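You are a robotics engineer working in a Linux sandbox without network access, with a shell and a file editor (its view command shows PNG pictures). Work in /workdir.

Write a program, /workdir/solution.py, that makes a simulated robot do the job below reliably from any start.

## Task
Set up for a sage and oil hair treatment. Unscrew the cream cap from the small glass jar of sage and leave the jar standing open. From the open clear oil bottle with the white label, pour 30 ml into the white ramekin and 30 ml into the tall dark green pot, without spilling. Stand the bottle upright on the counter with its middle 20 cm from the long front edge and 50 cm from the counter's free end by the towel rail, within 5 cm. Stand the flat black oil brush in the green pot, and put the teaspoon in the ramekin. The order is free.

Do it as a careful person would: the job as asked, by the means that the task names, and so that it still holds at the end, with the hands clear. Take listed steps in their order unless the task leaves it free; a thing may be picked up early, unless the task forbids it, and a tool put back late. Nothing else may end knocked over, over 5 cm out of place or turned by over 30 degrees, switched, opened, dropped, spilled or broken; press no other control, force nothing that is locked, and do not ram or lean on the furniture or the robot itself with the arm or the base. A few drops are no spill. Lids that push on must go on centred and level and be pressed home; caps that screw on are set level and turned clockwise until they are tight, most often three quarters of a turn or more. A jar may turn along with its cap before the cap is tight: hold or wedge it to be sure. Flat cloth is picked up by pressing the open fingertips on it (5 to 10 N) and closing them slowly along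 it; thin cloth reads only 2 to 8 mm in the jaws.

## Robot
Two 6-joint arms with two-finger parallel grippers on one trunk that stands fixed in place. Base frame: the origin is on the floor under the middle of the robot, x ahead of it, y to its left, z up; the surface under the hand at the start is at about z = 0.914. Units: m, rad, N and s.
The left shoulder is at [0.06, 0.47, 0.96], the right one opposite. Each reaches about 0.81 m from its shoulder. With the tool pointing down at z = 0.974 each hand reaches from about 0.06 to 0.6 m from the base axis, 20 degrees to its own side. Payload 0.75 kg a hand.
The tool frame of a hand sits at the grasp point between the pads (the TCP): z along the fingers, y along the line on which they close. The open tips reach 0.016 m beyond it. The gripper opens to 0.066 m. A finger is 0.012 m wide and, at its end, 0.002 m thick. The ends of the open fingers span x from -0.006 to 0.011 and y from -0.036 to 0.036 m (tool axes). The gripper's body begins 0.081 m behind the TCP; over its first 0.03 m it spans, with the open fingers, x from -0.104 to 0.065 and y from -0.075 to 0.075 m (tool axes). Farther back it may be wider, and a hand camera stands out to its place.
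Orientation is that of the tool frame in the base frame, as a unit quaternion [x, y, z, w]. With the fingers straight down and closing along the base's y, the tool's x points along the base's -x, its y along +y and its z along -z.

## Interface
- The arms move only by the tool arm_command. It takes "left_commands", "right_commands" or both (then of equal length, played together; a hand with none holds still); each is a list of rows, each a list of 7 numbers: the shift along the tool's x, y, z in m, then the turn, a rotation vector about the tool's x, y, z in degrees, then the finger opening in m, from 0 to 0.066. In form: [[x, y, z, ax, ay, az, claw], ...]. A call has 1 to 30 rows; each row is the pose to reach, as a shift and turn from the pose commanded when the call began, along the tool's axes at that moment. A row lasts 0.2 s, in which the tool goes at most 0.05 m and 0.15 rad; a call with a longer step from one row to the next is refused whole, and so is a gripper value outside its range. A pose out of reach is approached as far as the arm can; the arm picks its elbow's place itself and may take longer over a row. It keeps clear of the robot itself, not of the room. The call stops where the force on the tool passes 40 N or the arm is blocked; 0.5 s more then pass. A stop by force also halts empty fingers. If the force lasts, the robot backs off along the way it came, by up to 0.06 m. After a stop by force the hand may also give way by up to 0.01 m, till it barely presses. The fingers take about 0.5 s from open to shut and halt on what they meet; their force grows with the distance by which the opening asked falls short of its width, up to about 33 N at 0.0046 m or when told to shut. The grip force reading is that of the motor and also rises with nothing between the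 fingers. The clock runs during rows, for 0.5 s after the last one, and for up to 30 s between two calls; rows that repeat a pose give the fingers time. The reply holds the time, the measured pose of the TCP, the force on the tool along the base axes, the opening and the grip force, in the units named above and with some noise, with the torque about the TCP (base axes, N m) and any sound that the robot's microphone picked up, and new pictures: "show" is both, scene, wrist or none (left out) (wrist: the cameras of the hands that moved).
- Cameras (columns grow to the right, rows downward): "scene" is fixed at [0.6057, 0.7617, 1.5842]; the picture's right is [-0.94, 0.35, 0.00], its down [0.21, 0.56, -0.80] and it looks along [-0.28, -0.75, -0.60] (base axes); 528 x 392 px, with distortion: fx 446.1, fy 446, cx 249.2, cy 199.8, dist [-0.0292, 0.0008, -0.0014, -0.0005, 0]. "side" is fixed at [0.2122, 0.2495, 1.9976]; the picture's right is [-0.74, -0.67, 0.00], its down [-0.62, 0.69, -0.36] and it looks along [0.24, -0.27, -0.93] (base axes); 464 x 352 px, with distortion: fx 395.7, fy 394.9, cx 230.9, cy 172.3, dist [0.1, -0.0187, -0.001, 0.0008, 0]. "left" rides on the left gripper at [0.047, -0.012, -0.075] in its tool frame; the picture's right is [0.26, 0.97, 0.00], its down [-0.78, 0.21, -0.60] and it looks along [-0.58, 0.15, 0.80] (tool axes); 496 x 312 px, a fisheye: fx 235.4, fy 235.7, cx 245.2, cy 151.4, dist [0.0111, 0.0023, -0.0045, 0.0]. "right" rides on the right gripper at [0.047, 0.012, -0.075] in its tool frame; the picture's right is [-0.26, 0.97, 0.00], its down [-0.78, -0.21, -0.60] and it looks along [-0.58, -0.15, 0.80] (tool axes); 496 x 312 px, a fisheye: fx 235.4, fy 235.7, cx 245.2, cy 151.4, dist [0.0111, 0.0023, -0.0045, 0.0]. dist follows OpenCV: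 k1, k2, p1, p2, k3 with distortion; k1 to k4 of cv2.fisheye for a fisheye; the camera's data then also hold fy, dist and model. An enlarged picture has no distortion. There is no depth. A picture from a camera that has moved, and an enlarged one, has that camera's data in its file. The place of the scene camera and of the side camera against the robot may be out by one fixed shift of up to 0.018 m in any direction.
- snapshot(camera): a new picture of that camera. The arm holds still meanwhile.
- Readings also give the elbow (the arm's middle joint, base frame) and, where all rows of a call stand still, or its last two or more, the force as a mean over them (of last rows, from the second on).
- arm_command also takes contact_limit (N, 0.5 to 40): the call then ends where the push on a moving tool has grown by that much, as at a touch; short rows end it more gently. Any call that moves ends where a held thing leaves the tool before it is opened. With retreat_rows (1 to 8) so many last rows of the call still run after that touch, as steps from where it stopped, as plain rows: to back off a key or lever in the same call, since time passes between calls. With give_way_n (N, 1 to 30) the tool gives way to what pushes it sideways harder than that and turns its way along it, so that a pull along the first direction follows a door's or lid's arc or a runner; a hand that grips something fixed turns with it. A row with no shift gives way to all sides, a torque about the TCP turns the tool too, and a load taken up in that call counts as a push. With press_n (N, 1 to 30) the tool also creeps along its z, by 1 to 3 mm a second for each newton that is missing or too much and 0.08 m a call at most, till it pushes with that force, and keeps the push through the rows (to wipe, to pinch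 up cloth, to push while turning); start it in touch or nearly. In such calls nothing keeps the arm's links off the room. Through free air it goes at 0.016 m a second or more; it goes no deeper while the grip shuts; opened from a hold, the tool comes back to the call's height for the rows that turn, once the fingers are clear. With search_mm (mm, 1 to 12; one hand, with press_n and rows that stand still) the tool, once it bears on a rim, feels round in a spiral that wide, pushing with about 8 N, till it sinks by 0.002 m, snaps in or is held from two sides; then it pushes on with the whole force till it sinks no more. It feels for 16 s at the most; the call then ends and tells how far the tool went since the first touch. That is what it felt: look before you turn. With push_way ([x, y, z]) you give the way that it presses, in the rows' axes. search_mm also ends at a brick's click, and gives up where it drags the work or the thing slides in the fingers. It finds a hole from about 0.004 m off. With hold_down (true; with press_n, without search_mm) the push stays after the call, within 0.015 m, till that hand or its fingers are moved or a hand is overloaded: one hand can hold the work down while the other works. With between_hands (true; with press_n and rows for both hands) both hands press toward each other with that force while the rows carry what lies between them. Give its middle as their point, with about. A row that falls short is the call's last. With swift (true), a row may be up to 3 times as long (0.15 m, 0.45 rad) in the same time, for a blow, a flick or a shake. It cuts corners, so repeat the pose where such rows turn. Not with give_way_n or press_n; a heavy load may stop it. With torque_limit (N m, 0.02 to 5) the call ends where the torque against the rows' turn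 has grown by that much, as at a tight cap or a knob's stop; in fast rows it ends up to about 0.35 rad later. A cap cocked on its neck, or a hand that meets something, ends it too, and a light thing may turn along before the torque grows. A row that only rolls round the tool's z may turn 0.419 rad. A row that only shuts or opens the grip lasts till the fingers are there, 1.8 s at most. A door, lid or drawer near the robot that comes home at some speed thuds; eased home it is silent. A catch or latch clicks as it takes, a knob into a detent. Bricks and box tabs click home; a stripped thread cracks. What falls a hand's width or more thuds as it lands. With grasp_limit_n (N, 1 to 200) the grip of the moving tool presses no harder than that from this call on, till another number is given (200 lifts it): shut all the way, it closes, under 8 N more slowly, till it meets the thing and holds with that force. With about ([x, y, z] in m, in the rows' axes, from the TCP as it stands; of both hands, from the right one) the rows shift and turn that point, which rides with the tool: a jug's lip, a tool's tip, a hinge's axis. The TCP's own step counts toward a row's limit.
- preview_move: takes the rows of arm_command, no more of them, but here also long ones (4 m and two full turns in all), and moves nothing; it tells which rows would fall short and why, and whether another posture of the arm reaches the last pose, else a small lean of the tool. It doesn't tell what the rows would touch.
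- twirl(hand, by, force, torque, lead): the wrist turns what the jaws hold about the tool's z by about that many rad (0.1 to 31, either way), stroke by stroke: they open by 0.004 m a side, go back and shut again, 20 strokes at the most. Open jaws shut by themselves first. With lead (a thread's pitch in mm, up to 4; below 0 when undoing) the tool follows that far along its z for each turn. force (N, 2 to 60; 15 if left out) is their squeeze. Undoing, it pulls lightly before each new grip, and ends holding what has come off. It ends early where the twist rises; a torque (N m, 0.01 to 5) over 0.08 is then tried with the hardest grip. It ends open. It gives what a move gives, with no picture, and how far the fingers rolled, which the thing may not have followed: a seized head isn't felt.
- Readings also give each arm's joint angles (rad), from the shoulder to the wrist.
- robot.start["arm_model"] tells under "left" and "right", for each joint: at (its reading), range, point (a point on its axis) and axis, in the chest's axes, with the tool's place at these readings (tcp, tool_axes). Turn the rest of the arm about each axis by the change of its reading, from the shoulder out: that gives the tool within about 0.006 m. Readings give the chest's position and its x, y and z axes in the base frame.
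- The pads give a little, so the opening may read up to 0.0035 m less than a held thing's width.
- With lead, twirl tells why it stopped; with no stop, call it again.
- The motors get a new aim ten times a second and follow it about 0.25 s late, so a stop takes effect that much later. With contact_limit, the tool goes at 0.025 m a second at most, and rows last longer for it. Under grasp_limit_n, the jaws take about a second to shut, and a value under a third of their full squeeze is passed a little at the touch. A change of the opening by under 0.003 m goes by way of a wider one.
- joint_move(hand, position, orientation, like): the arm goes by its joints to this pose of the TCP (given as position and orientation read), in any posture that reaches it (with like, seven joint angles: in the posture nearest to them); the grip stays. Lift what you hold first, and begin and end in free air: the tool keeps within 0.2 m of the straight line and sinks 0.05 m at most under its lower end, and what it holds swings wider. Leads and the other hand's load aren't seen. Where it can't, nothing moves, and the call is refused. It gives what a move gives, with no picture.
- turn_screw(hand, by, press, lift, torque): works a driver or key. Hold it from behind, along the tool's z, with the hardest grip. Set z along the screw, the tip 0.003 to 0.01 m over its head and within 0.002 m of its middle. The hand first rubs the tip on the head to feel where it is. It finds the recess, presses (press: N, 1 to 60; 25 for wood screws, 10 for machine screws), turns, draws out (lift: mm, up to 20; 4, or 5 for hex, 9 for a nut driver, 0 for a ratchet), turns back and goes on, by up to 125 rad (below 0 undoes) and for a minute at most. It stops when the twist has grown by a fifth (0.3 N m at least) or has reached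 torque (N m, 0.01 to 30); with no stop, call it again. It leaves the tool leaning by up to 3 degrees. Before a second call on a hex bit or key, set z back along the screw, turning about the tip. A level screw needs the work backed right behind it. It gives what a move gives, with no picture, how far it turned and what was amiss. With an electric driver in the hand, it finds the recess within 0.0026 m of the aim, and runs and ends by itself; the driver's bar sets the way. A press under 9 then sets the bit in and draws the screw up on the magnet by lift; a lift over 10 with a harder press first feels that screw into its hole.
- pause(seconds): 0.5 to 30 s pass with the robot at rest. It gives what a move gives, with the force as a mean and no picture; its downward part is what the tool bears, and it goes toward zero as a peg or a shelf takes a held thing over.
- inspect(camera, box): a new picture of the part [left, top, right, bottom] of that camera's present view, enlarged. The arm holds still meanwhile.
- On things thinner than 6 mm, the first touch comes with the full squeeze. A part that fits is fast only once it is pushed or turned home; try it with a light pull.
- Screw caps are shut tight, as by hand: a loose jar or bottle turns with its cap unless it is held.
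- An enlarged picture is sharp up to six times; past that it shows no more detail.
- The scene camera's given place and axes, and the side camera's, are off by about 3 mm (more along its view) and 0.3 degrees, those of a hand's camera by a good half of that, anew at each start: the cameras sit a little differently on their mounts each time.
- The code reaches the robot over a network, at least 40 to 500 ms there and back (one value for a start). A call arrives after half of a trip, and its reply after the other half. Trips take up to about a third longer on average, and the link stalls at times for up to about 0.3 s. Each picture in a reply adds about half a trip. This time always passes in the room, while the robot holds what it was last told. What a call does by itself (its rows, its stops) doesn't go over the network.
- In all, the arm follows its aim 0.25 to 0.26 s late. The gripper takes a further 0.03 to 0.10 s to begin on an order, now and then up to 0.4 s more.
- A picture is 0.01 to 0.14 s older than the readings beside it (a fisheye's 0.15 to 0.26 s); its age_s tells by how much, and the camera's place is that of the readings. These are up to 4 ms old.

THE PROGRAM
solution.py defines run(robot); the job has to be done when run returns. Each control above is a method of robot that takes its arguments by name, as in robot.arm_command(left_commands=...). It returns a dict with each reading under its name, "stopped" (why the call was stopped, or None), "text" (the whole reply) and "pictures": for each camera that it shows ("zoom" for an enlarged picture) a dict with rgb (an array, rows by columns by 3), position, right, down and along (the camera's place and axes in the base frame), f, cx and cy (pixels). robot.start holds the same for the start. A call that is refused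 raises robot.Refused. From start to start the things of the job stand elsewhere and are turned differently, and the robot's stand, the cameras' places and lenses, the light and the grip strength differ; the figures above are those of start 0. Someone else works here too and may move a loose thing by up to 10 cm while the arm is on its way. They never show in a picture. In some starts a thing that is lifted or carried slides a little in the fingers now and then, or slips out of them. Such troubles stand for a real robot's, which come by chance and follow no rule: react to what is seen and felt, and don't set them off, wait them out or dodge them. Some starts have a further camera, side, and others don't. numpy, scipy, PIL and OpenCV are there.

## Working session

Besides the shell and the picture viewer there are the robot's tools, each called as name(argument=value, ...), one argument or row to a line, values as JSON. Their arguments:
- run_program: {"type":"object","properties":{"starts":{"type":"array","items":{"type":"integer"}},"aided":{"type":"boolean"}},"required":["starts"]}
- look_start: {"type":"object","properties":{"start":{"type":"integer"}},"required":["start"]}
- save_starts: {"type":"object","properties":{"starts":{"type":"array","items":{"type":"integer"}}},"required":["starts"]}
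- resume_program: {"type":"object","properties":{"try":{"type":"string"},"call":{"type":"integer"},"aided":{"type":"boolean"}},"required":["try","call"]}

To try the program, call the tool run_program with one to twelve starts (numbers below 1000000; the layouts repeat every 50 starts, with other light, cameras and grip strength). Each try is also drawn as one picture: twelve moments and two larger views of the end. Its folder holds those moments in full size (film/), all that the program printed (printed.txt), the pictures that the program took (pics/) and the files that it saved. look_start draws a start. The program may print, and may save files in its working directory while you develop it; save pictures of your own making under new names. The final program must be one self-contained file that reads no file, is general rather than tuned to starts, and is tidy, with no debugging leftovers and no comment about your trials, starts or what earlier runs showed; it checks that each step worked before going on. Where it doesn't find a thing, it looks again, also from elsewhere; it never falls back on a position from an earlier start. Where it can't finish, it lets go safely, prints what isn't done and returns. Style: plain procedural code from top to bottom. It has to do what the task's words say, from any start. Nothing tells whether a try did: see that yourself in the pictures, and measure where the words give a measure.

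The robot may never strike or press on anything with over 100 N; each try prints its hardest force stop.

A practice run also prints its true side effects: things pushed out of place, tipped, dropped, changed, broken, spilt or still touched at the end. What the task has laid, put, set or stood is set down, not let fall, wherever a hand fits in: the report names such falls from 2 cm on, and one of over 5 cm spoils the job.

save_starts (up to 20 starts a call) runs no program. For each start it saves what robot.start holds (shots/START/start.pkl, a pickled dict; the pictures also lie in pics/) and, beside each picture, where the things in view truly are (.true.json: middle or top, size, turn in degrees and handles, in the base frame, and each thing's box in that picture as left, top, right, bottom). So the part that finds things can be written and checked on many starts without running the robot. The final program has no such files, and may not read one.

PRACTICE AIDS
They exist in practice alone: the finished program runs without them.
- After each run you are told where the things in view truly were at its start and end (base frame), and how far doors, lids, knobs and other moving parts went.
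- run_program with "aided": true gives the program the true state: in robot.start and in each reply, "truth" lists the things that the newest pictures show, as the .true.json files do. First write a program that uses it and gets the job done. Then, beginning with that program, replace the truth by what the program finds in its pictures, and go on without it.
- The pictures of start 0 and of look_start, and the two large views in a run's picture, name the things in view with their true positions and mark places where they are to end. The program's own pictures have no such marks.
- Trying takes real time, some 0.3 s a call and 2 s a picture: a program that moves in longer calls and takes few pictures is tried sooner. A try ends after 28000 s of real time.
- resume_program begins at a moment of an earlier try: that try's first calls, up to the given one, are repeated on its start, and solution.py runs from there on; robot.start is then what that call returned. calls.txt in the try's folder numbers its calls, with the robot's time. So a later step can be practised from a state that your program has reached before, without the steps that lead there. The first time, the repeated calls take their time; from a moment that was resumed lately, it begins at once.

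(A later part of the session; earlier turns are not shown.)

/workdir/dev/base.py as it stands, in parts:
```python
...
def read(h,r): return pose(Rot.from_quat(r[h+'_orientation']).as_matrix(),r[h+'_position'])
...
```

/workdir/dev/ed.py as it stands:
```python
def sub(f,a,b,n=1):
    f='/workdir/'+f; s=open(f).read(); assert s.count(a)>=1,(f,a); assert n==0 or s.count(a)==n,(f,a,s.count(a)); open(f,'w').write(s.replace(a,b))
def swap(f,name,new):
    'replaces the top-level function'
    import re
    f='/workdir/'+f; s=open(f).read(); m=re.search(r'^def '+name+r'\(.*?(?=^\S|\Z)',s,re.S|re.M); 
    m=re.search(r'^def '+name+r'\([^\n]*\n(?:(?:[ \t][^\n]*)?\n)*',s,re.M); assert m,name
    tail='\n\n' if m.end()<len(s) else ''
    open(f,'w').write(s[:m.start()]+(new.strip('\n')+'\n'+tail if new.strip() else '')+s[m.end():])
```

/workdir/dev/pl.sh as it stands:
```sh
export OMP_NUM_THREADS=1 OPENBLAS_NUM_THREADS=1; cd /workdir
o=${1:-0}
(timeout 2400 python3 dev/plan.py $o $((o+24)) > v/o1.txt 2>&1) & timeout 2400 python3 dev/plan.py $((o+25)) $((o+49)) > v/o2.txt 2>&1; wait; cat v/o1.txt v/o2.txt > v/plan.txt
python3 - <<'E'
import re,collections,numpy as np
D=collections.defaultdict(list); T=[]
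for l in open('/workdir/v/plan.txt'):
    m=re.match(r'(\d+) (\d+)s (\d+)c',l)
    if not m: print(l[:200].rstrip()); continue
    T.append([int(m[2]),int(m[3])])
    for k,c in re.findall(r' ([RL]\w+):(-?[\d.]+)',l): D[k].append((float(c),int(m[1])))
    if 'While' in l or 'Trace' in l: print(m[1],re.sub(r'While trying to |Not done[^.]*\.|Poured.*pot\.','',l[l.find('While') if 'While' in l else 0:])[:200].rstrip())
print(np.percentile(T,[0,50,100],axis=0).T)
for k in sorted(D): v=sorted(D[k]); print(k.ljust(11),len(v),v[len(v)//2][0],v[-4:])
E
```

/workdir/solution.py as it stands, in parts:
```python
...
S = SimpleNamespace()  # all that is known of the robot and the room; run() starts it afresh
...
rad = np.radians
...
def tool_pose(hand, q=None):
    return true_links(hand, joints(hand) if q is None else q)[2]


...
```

```bash
cd /workdir && ls dev | head -80 && cat dev/mk.sh && grep -n "tilt_error" -r src/*.py
```

```text
a1.py
a2.py
a3.py
a4.py
b4.py
base.py
common.py
crops.py
dbg.py
dips.py
dump.py
e1.py
e2.py
e3.py
ed.py
ends.py
exp_pour.py
exp_press.py
exp_survey.py
fake.py
final_027.py
final_030.py
final_033.py
flow.py
gauges.py
groups.py
hov.pkl
hov.py
hv.py
ih.py
ih2.py
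ih3.py
ih4.py
judge.py
jumps.py
layouts.pkl
lev.pkl
lib.py
loc.py
lv10.py
lv11.py
lv12.py
lv13.py
lv14.py
lv15.py
lv4.py
lv5.py
lv6.py
lv7.py
lv8.py
lv9.py
m.py
margins.py
mem.py
memwatch.sh
mk.sh
mklev.py
mkside.py
mont.py
only_brush.py
pics.py
pl.sh
plain.py
plan.py
plan2.py
resume.py
sb.py
sb2.py
seq.py
side.py
slips.py
spg.py
src_bak1
src_bak10
src_bak11
src_bak12
src_bak13
src_bak14
src_bak2
src_bak3
#!/bin/bash
# mk.sh [extra dev file]: debug build;  mk.sh final: the plain program
cd /workdir
if [ "$1" = final ]; then cat src/[a-y]_*.py > solution.py; else cat src/[a-y]_*.py dev/dbg.py ${1:+dev/$1.py} > solution.py; fi
python3 -m py_compile solution.py; python3 -m pyflakes solution.py 2>/dev/null | head; date
src/e_oil.py:180:    return np.interp(amount, outflow(tilts, 2.0), tilts) - S.tilt_error
src/g_task.py:285:    seconds = times[np.abs(outflow(tilt + S.tilt_error, times) - amount).argmin()]
src/g_task.py:305:    errors = S.tilt_error + rad(np.linspace(-2, 2, 201))
src/g_task.py:309:    S.tilt_error = errors[np.argmin(((amounts - gone) / (0.8 + 0.08 * gone)) ** 2 + ((errors - errors[100]) / rad(0.3)) ** 2)]
src/g_task.py:575:                   label_known=False, oil=None, filling=None, tilt_error=0.0, poured=dict.fromkeys(VESSELS, 0.0))
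```

```bash
cd /workdir && cat src/g_task.py
```

```text
# ---------------------------------------------------------------- picking up and putting down

OPENING = {"bottle": OPEN, "jar": OPEN, "open jar": OPEN, "cap": OPEN, "brush": 0.034, "spoon": 0.03}
BACK_OFF = shift(0, 0, np.array([-0.07, -0.035, 0.0]))
CIRCLE = np.arange(24) * np.pi / 12


def handle_grasps(places):
    """Tool poses, in a flat thing's frame, with the fingertips on the counter at these places along its handle."""
    x, yaw, lean = combos(places, [0, np.pi], rad(np.arange(-48, 49, 12)))
    poses = shift(x, 0, 0.006 * np.abs(np.sin(lean)) - 0.001) @ aim(yaw, np.pi / 2 + lean) @ shift(0, 0, -0.016)
    return poses, 40 * np.abs(x - places[0]) + 0.3 * yaw + 2.5 * lean ** 2


# For each thing: tool poses in its frame, and their costs.
GRASPS = {
    "bottle": (np.r_[shift(0, 0, 0.05) @ aim(np.arange(36) * np.pi / 18, rad(22)) @ shift(0, 0, 0.006),
                     shift(0, 0, 0.078) @ aim(CIRCLE, rad(45)) @ shift(0, 0, 0.003)], np.repeat([0, 4], [36, 24])),
    "jar": (shift(0, 0, 0.093) @ aim(*combos(CIRCLE, rad([80, 65, 50]))), 0),
    "open jar": (shift(0, 0, 0.078) @ aim(*combos(CIRCLE, rad([80, 65, 50]))), 0),
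    "spoon": handle_grasps((-0.04, -0.054, -0.02, 0.005)),
    "brush": handle_grasps((-0.04, -0.06, -0.085, -0.005, 0.03)),
}


def reach(hand, plan, look, claw=None):
    """Goes to the start of the plan's cheapest option and looks, until what it sees leaves that option the best."""
    look_over()
    for looks in range(8):
        cost, q = plan()
        miss = np.nan_to_num(inv(tool_pose(hand)) @ tool_pose(hand, q[:, 0]) - np.eye(4), nan=1)
        here = (norm(miss[:, :3, 3], axis=1) < 0.018) & (norm(miss[:, :3, :3], axis=(1, 2)) < 0.2) & (looks > 0)
        best = (cost - 1.5 * looks * here).argmin()
        if np.isinf(cost[best]):
            raise GiveUp(f"the {hand} hand has no room or reach")
        if here[best]:
            return best, q[best]
        travel(hand, q[best, 0], claw)
        look()
    raise GiveUp("the things keep moving")


def rate_grasps(hand, name, poses, grasps, way_in=BACK_OFF):
    """The cost of each grasp (last axis) of the thing at each of the poses, and the postures."""
    tools = poses[..., None, :, :] @ grasps
    runs = np.concatenate([tools.reshape(-1, 1, 4, 4) @ way_in, shift(0, 0, 0.03) @ tools.reshape(-1, 1, 4, 4)], 1)
    cost, q = rate(hand, runs, OPENING[name], None, (name, "counter"))
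    return cost.reshape(tools.shape[:-2]), q


def grasp(hand, name, grasps, extra=lambda: 0, way_in=BACK_OFF):
    """Shuts the fingers on the thing with the best of the grasps. Gives the thing's pose in the tool frame."""
    def plan():
        cost, q = rate_grasps(hand, name, S.place[name], grasps, way_in)
        return cost + extra(), q

    best, _ = reach(hand, plan, lambda: look_at(name, hand), OPENING[name])
    target = S.place[name] @ grasps[best]
    glide(hand, target @ way_in[0], tolerance=0.005)
    glide(hand, target @ shift(0, 0, -0.018 if name in FLAT else -0.04))
    look_at(name, hand)
    moved = (S.place[name] @ grasps[best] - target)[:3, 3]
    if norm(moved) > 0.012:
        raise GiveUp(f"the {name} has been moved")
    target = shift(moved) @ target
    if name in FLAT:
        touch_down(hand, target)
    else:
        glide(hand, target @ shift(0, 0, -0.03), rounds=2)
        glide(hand, target, step=0.004, tolerance=0.003, rounds=1)
    short = (inv(tool_pose(hand)) @ target)[:3, 3] * [1, 0, 1]
    if not 0.5 * WIDTH[name] < fingers(hand, 0) < WIDTH[name] + 0.006:
        raise GiveUp(f"the fingers missed the {name}")
    return shift(short) @ inv(target) @ S.place[name]


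def lift(hand):
    glide(hand, shift(0, 0, 0.03) @ tool_pose(hand), step=0.005, tolerance=0.005)
    look_in_hand(hand)


def pick(hand, name, suits=lambda grips: 0):
    """Picks the thing up and lifts it a little. suits gives the cost of going on with each pose in the tool frame."""
    grasps, awkward = GRASPS[name]
    S.held[hand] = (name, grasp(hand, name, grasps, lambda: awkward + suits(inv(grasps))))
    S.origin.setdefault(name, S.place.pop(name))
    lift(hand)


def pick_cost(hand, name, poses, suits=lambda grips: 0):
    grasps, awkward = GRASPS[name]
    extra = awkward + suits(inv(grasps)) + np.zeros(len(grasps))
    usable = extra < 20
    return (rate_grasps(hand, name, poses, grasps[usable])[0] + extra[usable]).min(-1, initial=np.inf)


def rate_put(hand, load, targets, rise=0.03, touch=("counter",)):
    """The cost of lowering the load to each target from above and of drawing the open hand back."""
    tools = (targets @ inv(load[1]))[:, None]
    cost, q = rate_postures(hand, shift(0, 0, np.array([rise, rise / 2, 0])) @ tools, WIDTH[load[0]], load, touch)
    usable = np.isfinite(cost).any(0)
    cost[:, usable] += rate_postures(hand, tools[usable] @ BACK_OFF[::-1], OPENING[load[0]], None, touch)[0]
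    return cheaper(cost / 2, q)


def hover(hand, options, rise=0.03, into=None):
    """Brings the load over the best of the targets that options() gives with their costs. Gives the tool's pose for it."""
    def plan():
        targets, extra = options()
        cost, q = rate_put(hand, S.held[hand], targets, rise, ("counter", into))
        return cost + extra, q

    def look():
        picture = look_in_hand(hand)
        if into is None:
            look_over()
        else:
            check_place(into, [picture])

    best, _ = reach(hand, plan, look)
    target = options()[0][best] @ inv(S.held[hand][1])
    glide(hand, shift(0, 0, rise) @ target)
    return target


def let_go(hand, claw):
    """Opens the fingers and draws them straight back, as far as the arm allows."""
    fingers(hand, claw)
    for distance in (0.07, 0.05, 0.03):
        pose = tool_pose(hand) @ shift(0, 0, -distance)
        if reachable(hand, pose):
            glide(hand, pose, tolerance=0.01)
            return


def release(hand):
    name, grip = S.held.pop(hand)
    pose = tool_pose(hand) @ grip
    if name in ROUND:
        pose = shift(*pose[:2, 3], COUNTER) @ spin(2, np.arctan2(pose[1, 0], pose[0, 0]))
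    S.place[name] = pose
    let_go(hand, OPENING[name])


def put_down(hand, options):
    touch_down(hand, hover(hand, options))
    release(hand)


def standing_on(spots):
    """Poses of a thing on each of the spots, turned every way."""
    return (shift(spots)[:, None] @ spin(2, CIRCLE)).reshape(-1, 4, 4)


def set_aside(hand, taker=None, suits=lambda grips: 0):
    """Sets the held thing down on a free spot close by; with a taker, so that this hand can pick it up well."""
    name = S.held[hand][0]
    x, y = combos(S.edge + np.arange(0.06, 0.26, 0.03), S.end - np.arange(0.08, 0.9, 0.03))
    spots = np.stack([x, y, np.full(len(x), COUNTER)], -1)
    spots = spots[room_clearance(spots[:, None] + 0.005 * UP, np.zeros(1), {"counter": 1}) > 0.035]
    if "jar" in S.origin:
        way_back = np.linspace(S.origin["jar"], S.place.get("open jar", S.origin["jar"]), 10)[:, :3, 3]
        spots = spots[norm(spots[:, None] - way_back, axis=-1).min(1) > 0.08]
    far = norm(spots - tool_pose(hand)[:3, 3], axis=1)
    for user in {hand, taker or hand}:
        far += 10 * np.maximum(0, norm(spots - SHOULDER[user], axis=1) - (0.55 if name in FLAT else 0.66))
    found, costs = np.zeros((0, 4, 4)), np.zeros(0)
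    for batch in np.array_split(np.argsort(far), 5):
        targets, cost = standing_on(spots[batch]), np.repeat(far[batch], len(CIRCLE))
        putting = rate_put(hand, S.held[hand], targets)[0]
        usable = (putting < 8) & (apply(targets, body_balls(name)[:, :3])[..., 0].min(1) > S.edge + 0.02)
        if taker and usable.any():
            cost[usable] += np.minimum(pick_cost(taker, name, targets[usable], suits), 30)
        found, costs = np.r_[found, targets[usable]], np.r_[costs, cost[usable]]
        if (cost + putting)[usable].min(initial=np.inf) < 3:
            break
    best = np.argsort(costs)[:150]
    if not np.isfinite(costs).any():
        raise GiveUp(f"there is no room to set the {name} down")
    put_down(hand, lambda: (found[best], costs[best]))


def fetch(hand, name, suits=lambda grips: 0):
    """Gets the thing into this hand in a way that suits, if need be by setting it down elsewhere first."""
    for _ in range(6):
        if S.held:
            holder = next(iter(S.held))
            if holder == hand and np.min(suits(S.held[hand][1][None])) < 9:
                return
            set_aside(holder, hand, suits)
            if holder != hand:
                park(holder)
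            continue
        need(name)
        cost = {taker: pick_cost(taker, name, S.place[name]) for taker in HANDS}
        if pick_cost(hand, name, S.place[name], suits) < min(cost.values()) + np.min(suits(inv(GRASPS[name][0]))) + 4:
            pick(hand, name, suits)
        else:
            pick(min(HANDS, key=lambda taker: cost[taker] + (taker != hand)), name)
    raise GiveUp(f"the {name} cannot be taken as needed")


# ---------------------------------------------------------------- the oil

PORTION, SHORTFALL = 30.0, 1.5
SPOUT = np.array([(0, 0, BOTTLE_TOP + 0.008)])


def pouring_cost(grips):
    """The hand's camera should see the label's marks and, through its gap, the oil.

    It has to look from below the oil's level, or the counter's far edge behind the glass would pass for that.
    """
    angle, unfit = np.degrees(window_angle(grips)), apply(inv(grips), [HAND_CAMERA])[..., 0, 2] > 0.042
    return 30 * unfit + S.label_known * np.interp(angle, [12, 20, 32, 45, 55, 75, 85, 92, 96], [11, 6, 3, 0.6, 0, 0, 1.5, 6, 11])


def look_at_oil(hand):
    """A picture of the held bottle. Gives up the step if the bottle no longer sits in the fingers as pouring needs."""
    picture = look_in_hand(hand)
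    if pouring_cost(S.held[hand][1]) > 10.5:
        raise GiveUp("the bottle has shifted in the fingers")
    return picture


def roll_for(tool, grip, tilt, side):
    """The roll of the wrist, to this side, that gives the bottle the tilt."""
    up, axis = tool[..., 2, :3], grip[:3, 2]
    along, across = up[..., :2] @ axis[:2], up[..., 1] * axis[0] - up[..., 0] * axis[1]
    swing = np.arccos(np.clip((np.cos(tilt) - up[..., 2] * axis[2]) / np.hypot(along, across), -1, 1))
    return np.arctan2(across, along) + side * swing


def pour_options(hand, name, grip, tilt):
    """Places beside the vessel from which a roll of the wrist alone brings the bottle's mouth over it.

    Each option comes in with the bottle upright (postures 0 and 1), levels the fingers (2) and rolls. The more level
    they are, the less the bottle's tilt changes if it swings between them.
    """
    turn, side, lift, back = combos(rad(np.arange(-70, 71, 10)), [-1, 1], [0.0, 0.01, 0.02, 0.03], rad([0, 6, 11, 16]))
    vessel = S.place[name][:3, 3]
    ahead = inv(grip)[:3, 2]
    upright, level = [spin(2, heading(hand, vessel) + turn) @ spin(1, -pitch) @ spin(2, -np.arctan2(ahead[1], ahead[0]))
                      @ inv(grip) for pitch in (0 * back, back)]
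    roll = roll_for(level, grip, tilt, side)
    lip = apply(level @ spin(2, roll) @ grip, SPOUT)[:, 0]
    upright[:, :3, 3] = level[:, :3, 3] = level[:, :3, 3] + vessel + np.outer(HEIGHT[name] + 0.036 + lift, UP) - lip
    runs = np.concatenate([upright[:, None] @ shift(0, 0, np.array([-0.06, 0.0])),
                           level[:, None] @ spin(2, np.outer(roll, np.linspace(0, 1.03, 7)))], 1)
    cost, q = rate(hand, runs, WIDTH["bottle"], ("bottle", grip))
    return cost + 100 * lift + 30 * level[:, 2, 2] ** 2, q


def pouring_hand(name):
    """The hand that pours into the vessel with the most ease; the one that has the bottle keeps it if it can."""
    def cost(hand):
        grip = S.held[hand][1] if hand in S.held and pouring_cost(S.held[hand][1]) < 9 else inv(GRASPS["bottle"][0][0])
        tilt = tilt_for(PORTION) if S.oil else rad(86)
        return pour_options(hand, name, grip, tilt)[0].min() + 3 * (hand != next(iter(S.held), "right"))

    return min(HANDS, key=cost)


def mouth_miss(hand, name, side):
    """How far from the vessel's middle a roll of the wrist would bring the oil down."""
    tool, grip = tool_pose(hand), S.held[hand][1]
    tipped = tool @ spin(2, roll_for(tool, grip, tilt_for(10), side)) @ grip
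    return norm((apply(tipped, SPOUT)[0] - S.place[name][:3, 3])[:2])


def tip(hand, amount, side):
    """Rolls the bottle over until about this amount has run out, and back. Gives its tilt and the time it had it.

    If the jaws tell that the bottle shifts on the way, it goes back at once and gives neither.
    """
    start, gap = joints(hand)[5], S.reply[hand + "_finger_gap"]
    for short, speed in ((rad(9), 35), (0, 9)):
        roll_to(hand, joints(hand)[5] + roll_for(tool_pose(hand), S.held[hand][1], tilt_for(amount) - short, side), speed)
        if abs(S.reply[hand + "_finger_gap"] - gap) > 0.00035:
            roll_to(hand, start)
            return None, None
    tilt, times = np.arccos((tool_pose(hand) @ S.held[hand][1])[2, 2]), np.arange(0.5, 3.6, 0.1)
    seconds = times[np.abs(outflow(tilt + S.tilt_error, times) - amount).argmin()]
    call("pause", seconds=float(seconds))
    roll_to(hand, start)
    return tilt, seconds


def gauge(hand, upright, least, most):
    """Takes the tool to the pose that has the bottle upright, lets the oil come to rest and reads how much is left."""
    glide(hand, upright, tolerance=0.004)
    call("pause", seconds=2.0)
    read_oil(hand, look_at_oil(hand), least, most)


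def pour_some(hand, name, amount, side, upright):
    """Pours about this amount, reads from the level how much it was and learns from that."""
    S.filling, before = name, S.oil
    tilt, seconds = tip(hand, amount, side)
    if tilt is None:
        gauge(hand, upright, before - amount - 8, before + 3)
        return
    errors = S.tilt_error + rad(np.linspace(-2, 2, 201))
    amounts = outflow(tilt + errors, seconds)
    gauge(hand, upright, before - amounts[-1] - 2, before - amounts[0] + 2)
    gone = before - S.oil
    S.tilt_error = errors[np.argmin(((amounts - gone) / (0.8 + 0.08 * gone)) ** 2 + ((errors - errors[100]) / rad(0.3)) ** 2)]


def pour(name):
    """Pours the portion in ever smaller goes."""
    def look():
        check_place(name, [look_at_oil(hand)])

    if S.poured[name] > PORTION - SHORTFALL:
        return
    need(name)
    hand = pouring_hand(name)
    fetch(hand, "bottle", pouring_cost)
    side = None
    for _ in range(16):
        missing = PORTION - S.poured[name]
        if side is None or mouth_miss(hand, name, side) > 0.008:
            tilt = tilt_for(missing) if S.oil else rad(86)
            _, q = reach(hand, lambda: pour_options(hand, name, S.held[hand][1], tilt), look)
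            side, (upright, level) = np.sign(q[-1, 5] - q[2, 5]), tool_pose(hand, q[1:3])
            gauge(hand, upright, *((S.oil - (35 if S.filling else 6), S.oil + 6) if S.oil else (95, 145)))
        else:
            pour_some(hand, name, 0.6 * (missing + 1), side, upright)
        if S.poured[name] > PORTION - SHORTFALL:
            return
        glide(hand, level, tolerance=0.002)
        look()
    raise GiveUp("the oil does not run as it should")


def bottle_goal():
    return np.array([S.edge + 0.2, S.end - 0.5, COUNTER])


def near_goal(goal, turns):
    """Poses of a thing at and round its goal, turned by these angles, and their costs."""
    x, y, turn = combos(np.arange(-2, 3) * 0.0125, np.arange(-2, 3) * 0.0125, turns)
    off = np.hypot(x, y)
    return (shift(x, y, 0) @ goal @ spin(2, turn))[off < 0.03], (off[off < 0.03] / 0.012) ** 2


def stand_bottle():
    targets, cost = near_goal(shift(bottle_goal()), CIRCLE)
    for _ in range(3):
        if "bottle" in S.place:
            check_place("bottle")
            if norm(S.place["bottle"][:3, 3] - bottle_goal()) < 0.037:
                return
        hand = next(iter(S.held), "right")
        if hand == "left" and (rate_put(hand, S.held[hand], targets)[0] + cost).min() > 5:
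            hand = "right"
        fetch(hand, "bottle")
        put_down(hand, lambda: (targets, cost))
        park(hand)
    raise GiveUp("the bottle does not stay at its place")


# ---------------------------------------------------------------- the spoon and the brush

def spoon_targets():
    """The bowl on the ramekin's floor near the far wall and the handle just over the rim, with each pose's cost."""
    yaw, roll = combos(np.arange(18) * np.pi / 9, rad([0, -20, 20, -38, 38, -55, 55]))
    bowl = shift(S.place["ramekin"][:3, 3]) @ spin(2, yaw) @ shift(0.008, 0, 0.024)
    return bowl @ spin(1, rad(30)) @ spin(0, roll) @ shift(-0.046, 0, -0.009), 2.5 * roll ** 2


def brush_targets():
    """The bristles on the pot's floor and the handle leaning toward the rim, with each pose's cost."""
    yaw, lean = combos(np.arange(24) * np.pi / 12, [1, -1])
    foot = shift(S.place["pot"][:3, 3]) @ spin(2, yaw) @ shift(0.007 * lean, 0, 0.012)
    return foot @ spin(1, np.pi / 2 - lean * rad(11)) @ shift(-0.1, 0, -0.004), 0.3 * (lean < 0)


def put_costs(hand, name, targets, rise=0.03, into=None):
    """The function that gives, for poses of the thing in the tool frame, the cost of putting it on the best target."""
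    poses, extra = targets
    touch = ("counter", into, name)
    return lambda grips: (np.array([(rate_put(hand, (name, grip), poses, rise, touch)[0] + extra).min() for grip in grips])
                          + (name == "brush") * sight_cost(grips))


def enters_pot(hand, pose):
    """Tells whether the brush's bristles are seen over the pot's opening, and again inside it after a first dip."""
    for dip in (0.0, 0.035):
        glide(hand, shift(0, 0, -dip) @ pose, step=0.006, tolerance=0.003)
        seen = see_bristles(hand, hand_picture(hand))
        end = apply(tool_pose(hand) @ S.held[hand][1], [(BRUSH_END, 0, 0.005)])[0]
        if not seen or norm((end - S.place["pot"][:3, 3])[:2]) > 0.016 + 0.2 * dip:
            glide(hand, pose, tolerance=0.005)
            return False
    return True


def put_into(hand, vessel, targets, rise):
    for _ in range(3):
        target = hover(hand, targets, rise, vessel)
        if vessel != "pot" or enters_pot(hand, shift(0, 0, rise) @ target):
            break
    else:
        raise GiveUp("the brush does not find the pot's opening")
    glide(hand, shift(0, 0, 0.012) @ target, rounds=3)
    glide(hand, target, step=0.004, rounds=0)
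    pressed = tool_pose(hand)[2, 3] - target[2, 3] - 0.003
    if pressed > 0.002:
        glide(hand, shift(0, 0, pressed) @ tool_pose(hand), rounds=0)
    release(hand)


def stow(name, vessel, targets, rise):
    """Puts the spoon in the ramekin or the brush in the pot. If it is nowhere on the counter, it may be in there."""
    need(vessel)
    if name not in S.stowed and (name in S.place or search(name)):
        suits = {hand: put_costs(hand, name, targets(), rise, vessel) for hand in HANDS}
        hand = min(HANDS, key=lambda hand: min(pick_cost(hand, name, S.place[name], suits[hand]),
                                               5 + suits[hand](inv(GRASPS[name][0])).min()))
        fetch(hand, name, suits[hand])
        put_into(hand, vessel, targets, rise)
        S.stowed.add(name)
        park(hand)
    pictures = close_ups(S.place[vessel])
    track(vessel, pictures)
    pose, clearness = leaning_in(name, vessel, pictures)
    if clearness < LEANING_CLEAR[name] + 0.18:
        pictures += look_down_on(S.place[vessel])
        pose, clearness = leaning_in(name, vessel, pictures)
        fallen = find(name, pictures, S.place[vessel], CLEAR[name] + 0.15)
        if fallen is not None:
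            S.place[name] = fallen
            S.stowed.discard(name)
        if fallen is not None or clearness < LEANING_CLEAR[name]:
            raise GiveUp(f"the {name} is not seen in the {vessel}")
    S.place[name] = pose
    S.stowed.add(name)


# ---------------------------------------------------------------- the jar

JAR_HOLDS = shift(0, 0, 0.04) @ aim(np.arange(72) * np.pi / 36, 0) @ shift(0, 0, 0.004)
CAP_GRASPS = shift(0, 0, 0.101) @ aim(CIRCLE, np.pi / 2)
CAP_WAY_IN = shift(0, 0, np.array([-0.04, 0.0]))


def rate_workplace(poses):
    """The cost of holding the jar level from beyond the counter's edge with the left hand, and of turning its cap.

    It is higher where the right arm has no reach to spare.
    """
    turning, farther = [rate_grasps("right", "jar", shift(off, off, 0) @ poses, CAP_GRASPS, CAP_WAY_IN)[0].min(-1)
                        for off in (0, 0.007)]
    return rate_grasps("left", "jar", poses, JAR_HOLDS)[0].min(-1) + turning + 4 * np.isinf(farther)


def unscrew():
    """The right hand turns the cap stroke by stroke and tries to lift it, until it comes and the jar stays."""
    def rise():
        return tool_pose("right")[2, 3] - tool_pose("left")[2, 3]

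    seat, hold = (S.place["jar"] @ CAP_GRASPS[0])[:3, 3], tool_pose("left")
    for _ in range(4):
        fingers("right", OPEN)
        roll_to("right", HIGHEST[5] - rad(7), 40)
        back = -tool_pose("right")[:2, 0]
        glide("right", shift(seat) @ aim(np.arctan2(back[1], back[0]), np.pi / 2), step=0.004, rounds=3)
        if fingers("right", 0) < WIDTH["cap"] - 0.008:
            raise GiveUp("the fingers missed the cap")
        roll_to("right", LOWEST[5] + rad(7), 30)
        before = rise()
        glide("right", shift(0, 0, 0.025) @ tool_pose("right"), step=0.002, rounds=0)
        if rise() - before > 0.016 and S.reply["right_finger_gap"] > WIDTH["cap"] - 0.008:
            glide("left", hold, step=0.003, tolerance=0.003, rounds=1)
            return
    raise GiveUp("the cap does not come off")


def take_cap_off():
    """The right hand stands the jar at the front edge, the left holds it there and the right unscrews the cap."""
    def options():
        x, y = combos(S.edge + np.array([0.036, 0.046]), np.arange(-0.26, 0.12, 0.01))
        spots = np.stack([x, y, np.full(len(x), COUNTER)], -1)
        return standing_on(spots), np.repeat(rate_workplace(shift(spots)) - 60 * (x - x[0]), len(CIRCLE))

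    need("jar")
    if not S.loosened and rate_workplace(S.place["jar"]) > 8:
        pick("right", "jar")
        put_down("right", options)
    grasp("left", "jar", JAR_HOLDS)
    grasp("right", "jar", CAP_GRASPS, way_in=CAP_WAY_IN)
    S.loosened = True
    unscrew()
    S.opened = True
    S.held["right"] = ("cap", inv(CAP_GRASPS[0]) @ shift(0, 0, JAR_TOP - CAP_HEIGHT))
    S.place["open jar"] = S.place.pop("jar")
    glide("right", shift(0, 0, 0.015) @ tool_pose("right"), step=0.004, rounds=0)
    let_go("left", OPEN)
    park("left")
    set_aside("right")
    park("right")


def open_jar():
    """Takes the cap off, unless it lies on the counter or the jar is seen without it."""
    if S.opened and "cap" not in S.place:
        need("open jar")
        if refit("jar", close_ups(S.place["open jar"]), S.place["open jar"])[1] > CLEAR["jar"] + 0.2:
            S.opened, S.place["jar"] = False, S.place.pop("open jar")
    if not S.opened:
        take_cap_off()
    if "cap" in S.place:
        check_place("cap")


def return_jar():
    """Stands the open jar where it stood, turned as it was."""
    if not S.opened:
        raise GiveUp("its cap is still on")
    for _ in range(3):
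        need("open jar")
        check_place("open jar")
        if "jar" not in S.origin or norm(S.place["open jar"][:3, 3] - S.origin["jar"][:3, 3]) < 0.035:
            return
        targets = near_goal(S.origin["jar"], rad([0, -10, 10]))
        pick("right", "open jar", put_costs("right", "open jar", targets))
        put_down("right", lambda: targets)
        park("right")
    raise GiveUp("the jar does not stay at its place")


# ---------------------------------------------------------------- the job

def recover():
    """Sets down what the hands hold and draws them back."""
    for hand in HANDS[::-1]:
        for first in (True, False, False):
            try:
                if hand in S.held:
                    if first:
                        lift(hand)
                    set_aside(hand)
                elif tool_pose(hand)[2, 3] < COUNTER + 0.12:
                    let_go(hand, min(OPEN, S.reply[hand + "_finger_gap"] + 0.025))
                park(hand)
                break
            except S.troubles as reason:
                print(f"The {hand} hand cannot be drawn back: {reason}.")


def attempt(text, step, *arguments, tries=5):
    """Tries a step a few times, with a fresh look at everything if it keeps failing. Tells whether it worked."""
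    for failures in range(tries):
        try:
            if failures in (2, 4) and S.place:
                look_again()
            step(*arguments)
            return True
        except S.troubles as reason:
            print(f"While trying to {text}: {reason}.")
            recover()
    return False


def run(robot):
    vars(S).update(robot=robot, reply=robot.start,
                   troubles=(GiveUp, robot.Refused, ArithmeticError, LookupError, ValueError, cv2.error),
                   command={}, pull={}, claw={hand: OPEN for hand in HANDS}, map_placed=False,
                   error={hand: np.zeros(9) for hand in HANDS}, sightings={hand: [] for hand in HANDS},
                   place={}, held={}, lost={}, origin={}, stowed=set(), loosened=False, opened=False,
                   label_known=False, oil=None, filling=None, tilt_error=0.0, poured=dict.fromkeys(VESSELS, 0.0))
    for hand in HANDS:
        restart_command(hand)
        S.pull[hand] *= 0
    if not attempt("survey the counter", survey):
        print("Not done: the whole job.")
        return
    for name in THINGS:
        attempt(f"find the {name}", need, name, tries=1)
    vessels = sorted(VESSELS, key=lambda name: S.place[name][1, 3] if name in S.place else 1)
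    steps = [(f"pour 30 ml into the {name}", pour, name) for name in vessels] + [
        ("stand the bottle at its place", stand_bottle),
        ("put the teaspoon in the ramekin", stow, "spoon", "ramekin", spoon_targets, 0.05),
        ("unscrew the jar's cap", open_jar),
        ("put the jar back", return_jar),
        ("stand the brush in the pot", stow, "brush", "pot", brush_targets, 0.105)]
    for step in steps:
        attempt(*step)
    # A step that is done only checks its result, so this round is the final look.
    undone = [step[0] for step in steps if not attempt(*step, tries=2)]
    recover()
    amounts = ", ".join(f"{S.poured[name]:.1f} ml into the {name}" for name in VESSELS)
    print(f"Poured, by the level in the bottle: {amounts}.")
    print("Not done: " + "; ".join(undone) + "." if undone else "All done.")
```

```bash
cd /workdir && cp -r src dev/src_bak15 && python3 - <<'E'
exec(open('/workdir/dev/ed.py').read())
sub('src/g_task.py','''            side, (upright, level) = np.sign(q[-1, 5] - q[2, 5]), tool_pose(hand, q[1:3])
''','''            side, (upright, level) = np.sign(q[-1, 5] - q[2, 5]), tool_pose(hand, q[1:3])
            # The error of the tilt changes with the posture, so the first go from a new place errs toward too little.
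            S.tilt_error = max(S.tilt_error, 0) + rad(0.2)
''')
E
bash dev/mk.sh final && awk 'length>130' solution.py | wc -l && wc -l solution.py && grep -n "open(\|imwrite\|pickle\|truth\|dbg" solution.py; cp solution.py dev/final_036.py; md5sum solution.py; bash dev/pl.sh 12 2>&1 | tail -15
```

```text
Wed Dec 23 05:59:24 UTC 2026
0
2140 solution.py
e4cf202e97b7cee7f00745c7bd4fce72  solution.py
Still running in the background as job /tmp/bash_jobs.1000/df52a1880f7c (pid 23647).
```

```bash
cd /workdir; cat dev/pl.sh; cat /tmp/bash_jobs.1000/df52a1880f7c/stdout | tail; ps aux | grep plan.py | head; nproc; uptime
```

```text
export OMP_NUM_THREADS=1 OPENBLAS_NUM_THREADS=1; cd /workdir
o=${1:-0}
(timeout 2400 python3 dev/plan.py $o $((o+24)) > v/o1.txt 2>&1) & timeout 2400 python3 dev/plan.py $((o+25)) $((o+49)) > v/o2.txt 2>&1; wait; cat v/o1.txt v/o2.txt > v/plan.txt
python3 - <<'E'
import re,collections,numpy as np
D=collections.defaultdict(list); T=[]
for l in open('/workdir/v/plan.txt'):
    m=re.match(r'(\d+) (\d+)s (\d+)c',l)
    if not m: print(l[:200].rstrip()); continue
    T.append([int(m[2]),int(m[3])])
    for k,c in re.findall(r' ([RL]\w+):(-?[\d.]+)',l): D[k].append((float(c),int(m[1])))
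    if 'While' in l or 'Trace' in l: print(m[1],re.sub(r'While trying to |Not done[^.]*\.|Poured.*pot\.','',l[l.find('While') if 'While' in l else 0:])[:200].rstrip())
print(np.percentile(T,[0,50,100],axis=0).T)
for k in sorted(D): v=sorted(D[k]); print(k.ljust(11),len(v),v[len(v)//2][0],v[-4:])
E
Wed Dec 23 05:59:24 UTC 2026
0
2140 solution.py
e4cf202e97b7cee7f00745c7bd4fce72  solution.py
agent    23665  0.0  0.0   7696  3212 ?        S    05:59   0:00 timeout 2400 python3 dev/plan.py 12 36
agent    23666  0.0  0.0   7696  3228 ?        S    05:59   0:00 timeout 2400 python3 dev/plan.py 37 61
agent    23820  0.0  0.0   4320  2684 ?        S    06:09   0:00 grep plan.py
2
 06:09:28 up 17:09,  0 users,  load average: 2.14, 1.83, 1.25
```

```bash
cd /workdir && kill -- -$(cat /tmp/bash_jobs.1000/df52a1880f7c/pid); pkill -f dev/plan.py; sleep 1; cat v/o1.txt v/o2.txt | cut -c1-60,200-330 | head -20; grep -c "While\|Trace" v/o1.txt v/o2.txt; md5sum solution.py; df -h /workdir | tail -1; free -m
```

```text
12 343s 44c Rg_bottle:1.0* Rpour:4.1 Rpour:1.8 Rstand_bot:0.0 Poured, by the level in the bottle: 33.8 ml into the ramekin, 33.0 ml into the pot. All done. 
13 418s 52c Rg_bottle:11.8 Rset_aside:1.7 Rg_bottle:0.8 Rpou5 Rg_jar:0.0 Rtake_cap_:1.7 Lg_jar:1.2 Rg_jar:0.0 Rset_aside:0.2 Rg_open ja:0.0 Rreturn_ja:0.0 Lg_brush:0.3 Lstow:0.0 Poured, by th
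14 383s 32c Rg_bottle:0.8 Rset_aside:2.1 Lg_bottle:0.8 Lpoure:0.2 Rg_open ja:0.1 Rreturn_ja:0.0 Lg_brush:1.5 Lstow:0.0 Poured, by the level in the bottle: 33.8 ml into the ramekin, 33.0 ml in
15 321s 41c Rg_bottle:0.9 Rpour:4.1 Rpour:1.8 Rstand_bot:0.8 Poured, by the level in the bottle: 33.8 ml into the ramekin, 33.0 ml into the pot. All done. 
16 370s 45c Rg_bottle:11.8 Rset_aside:1.6 Rg_bottle:0.8 Rpou_ja:0.0 Lg_brush:3.4 Lset_aside:0.4 Lg_brush:0.1 Lstow:0.0 Poured, by the level in the bottle: 33.8 ml into the ramekin, 33.0 ml in
17 320s 36c Rg_bottle:4.9* Rpour:4.1 Rpour:1.8 Rstand_bot:0.0 Poured, by the level in the bottle: 33.8 ml into the ramekin, 33.0 ml into the pot. All done. 
18 356s 41c Rg_bottle:0.8 Rset_aside:2.0 Lg_bottle:0.8 Lpourja:0.0 Lg_brush:0.1 Lstow:0.0 Poured, by the level in the bottle: 33.8 ml into the ramekin, 33.0 ml into the pot. All done. 
19 345s 46c Rg_bottle:11.8 Rset_aside:1.7 Rg_bottle:0.8 Rpou_ja:0.0 Lg_brush:1.5 Lstow:0.0 Poured, by the level in the bottle: 33.8 ml into the ramekin, 33.0 ml into the pot. All done. 
20 322s 39c Rg_bottle:2.3* Rpour:4.1 Rpour:1.8 Rstand_bot:0.0 Poured, by the level in the bottle: 33.8 ml into the ramekin, 33.0 ml into the pot. All done. 
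21 328s 36c Rg_bottle:2.3 Rpour:4.1 Rpour:1.8 Rstand_bot:0.8e:0.3 Lg_brush:0.2 Lstow:0.0 Poured, by the level in the bottle: 33.8 ml into the ramekin, 33.0 ml into the pot. All done. 
22 351s 49c Rg_bottle:11.8 Rset_aside:1.7 Rg_bottle:0.8 Rpou_ja:0.0 Lg_brush:0.2 Lstow:0.0 Poured, by the level in the bottle: 33.8 ml into the ramekin, 33.0 ml into the pot. All done. 
23 344s 38c Lg_bottle:14.4 Lset_aside:1.8 Lg_bottle:0.8 Lpou_ja:0.0 Lg_brush:0.2 Lstow:0.0 Poured, by the level in the bottle: 33.8 ml into the ramekin, 33.0 ml into the pot. All done. 
24 320s 38c Rg_bottle:7.6* Rpour:5.3 Rpour:1.8 Rstand_bot:1.0 Poured, by the level in the bottle: 33.8 ml into the ramekin, 33.0 ml into the pot. All done. 
25 313s 33c Rg_bottle:1.2* Rpour:4.3 Rpour:3.0 Rstand_bot:0.0 Poured, by the level in the bottle: 33.8 ml into the ramekin, 33.0 ml into the pot. All done. 
37 329s 46c Lg_bottle:8.3* Lpour:4.2 Lpour:1.8 Lstand_bot:1.0 Poured, by the level in the bottle: 33.8 ml into the ramekin, 33.0 ml into the pot. All done. 
38 320s 43c Rg_bottle:4.7* Rpour:4.1 Rpour:1.8 Rstand_bot:0.0 Poured, by the level in the bottle: 33.8 ml into the ramekin, 33.0 ml into the pot. All done. 
39 376s 32c Rg_bottle:0.8 Rset_aside:2.1 Lg_bottle:0.8 Lpoure:0.2 Rg_open ja:0.1 Rreturn_ja:0.0 Lg_brush:0.2 Lstow:0.0 Poured, by the level in the bottle: 33.8 ml into the ramekin, 33.0 ml in
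40 318s 38c Rg_bottle:1.5* Rpour:4.1 Rpour:1.8 Rstand_bot:0.0 Poured, by the level in the bottle: 33.8 ml into the ramekin, 33.0 ml into the pot. All done. 
41 334s 41c Rg_bottle:4.6* Rpour:4.1 Rpour:1.8 Rstand_bot:0.0 Poured, by the level in the bottle: 33.8 ml into the ramekin, 33.0 ml into the pot. All done. 
42 326s 33c Rg_bottle:1.5* Rpour:4.1 Rpour:1.8 Rstand_bot:0.0 Poured, by the level in the bottle: 33.8 ml into the ramekin, 33.0 ml into the pot. All done. 
v/o1.txt:0
v/o2.txt:0
e4cf202e97b7cee7f00745c7bd4fce72  solution.py
/dev/vda        252G   18G   64G  22% /
               total        used        free      shared  buff/cache   available
Mem:            3984         390        3243          13         616        3594
Swap:              0           0           0
```

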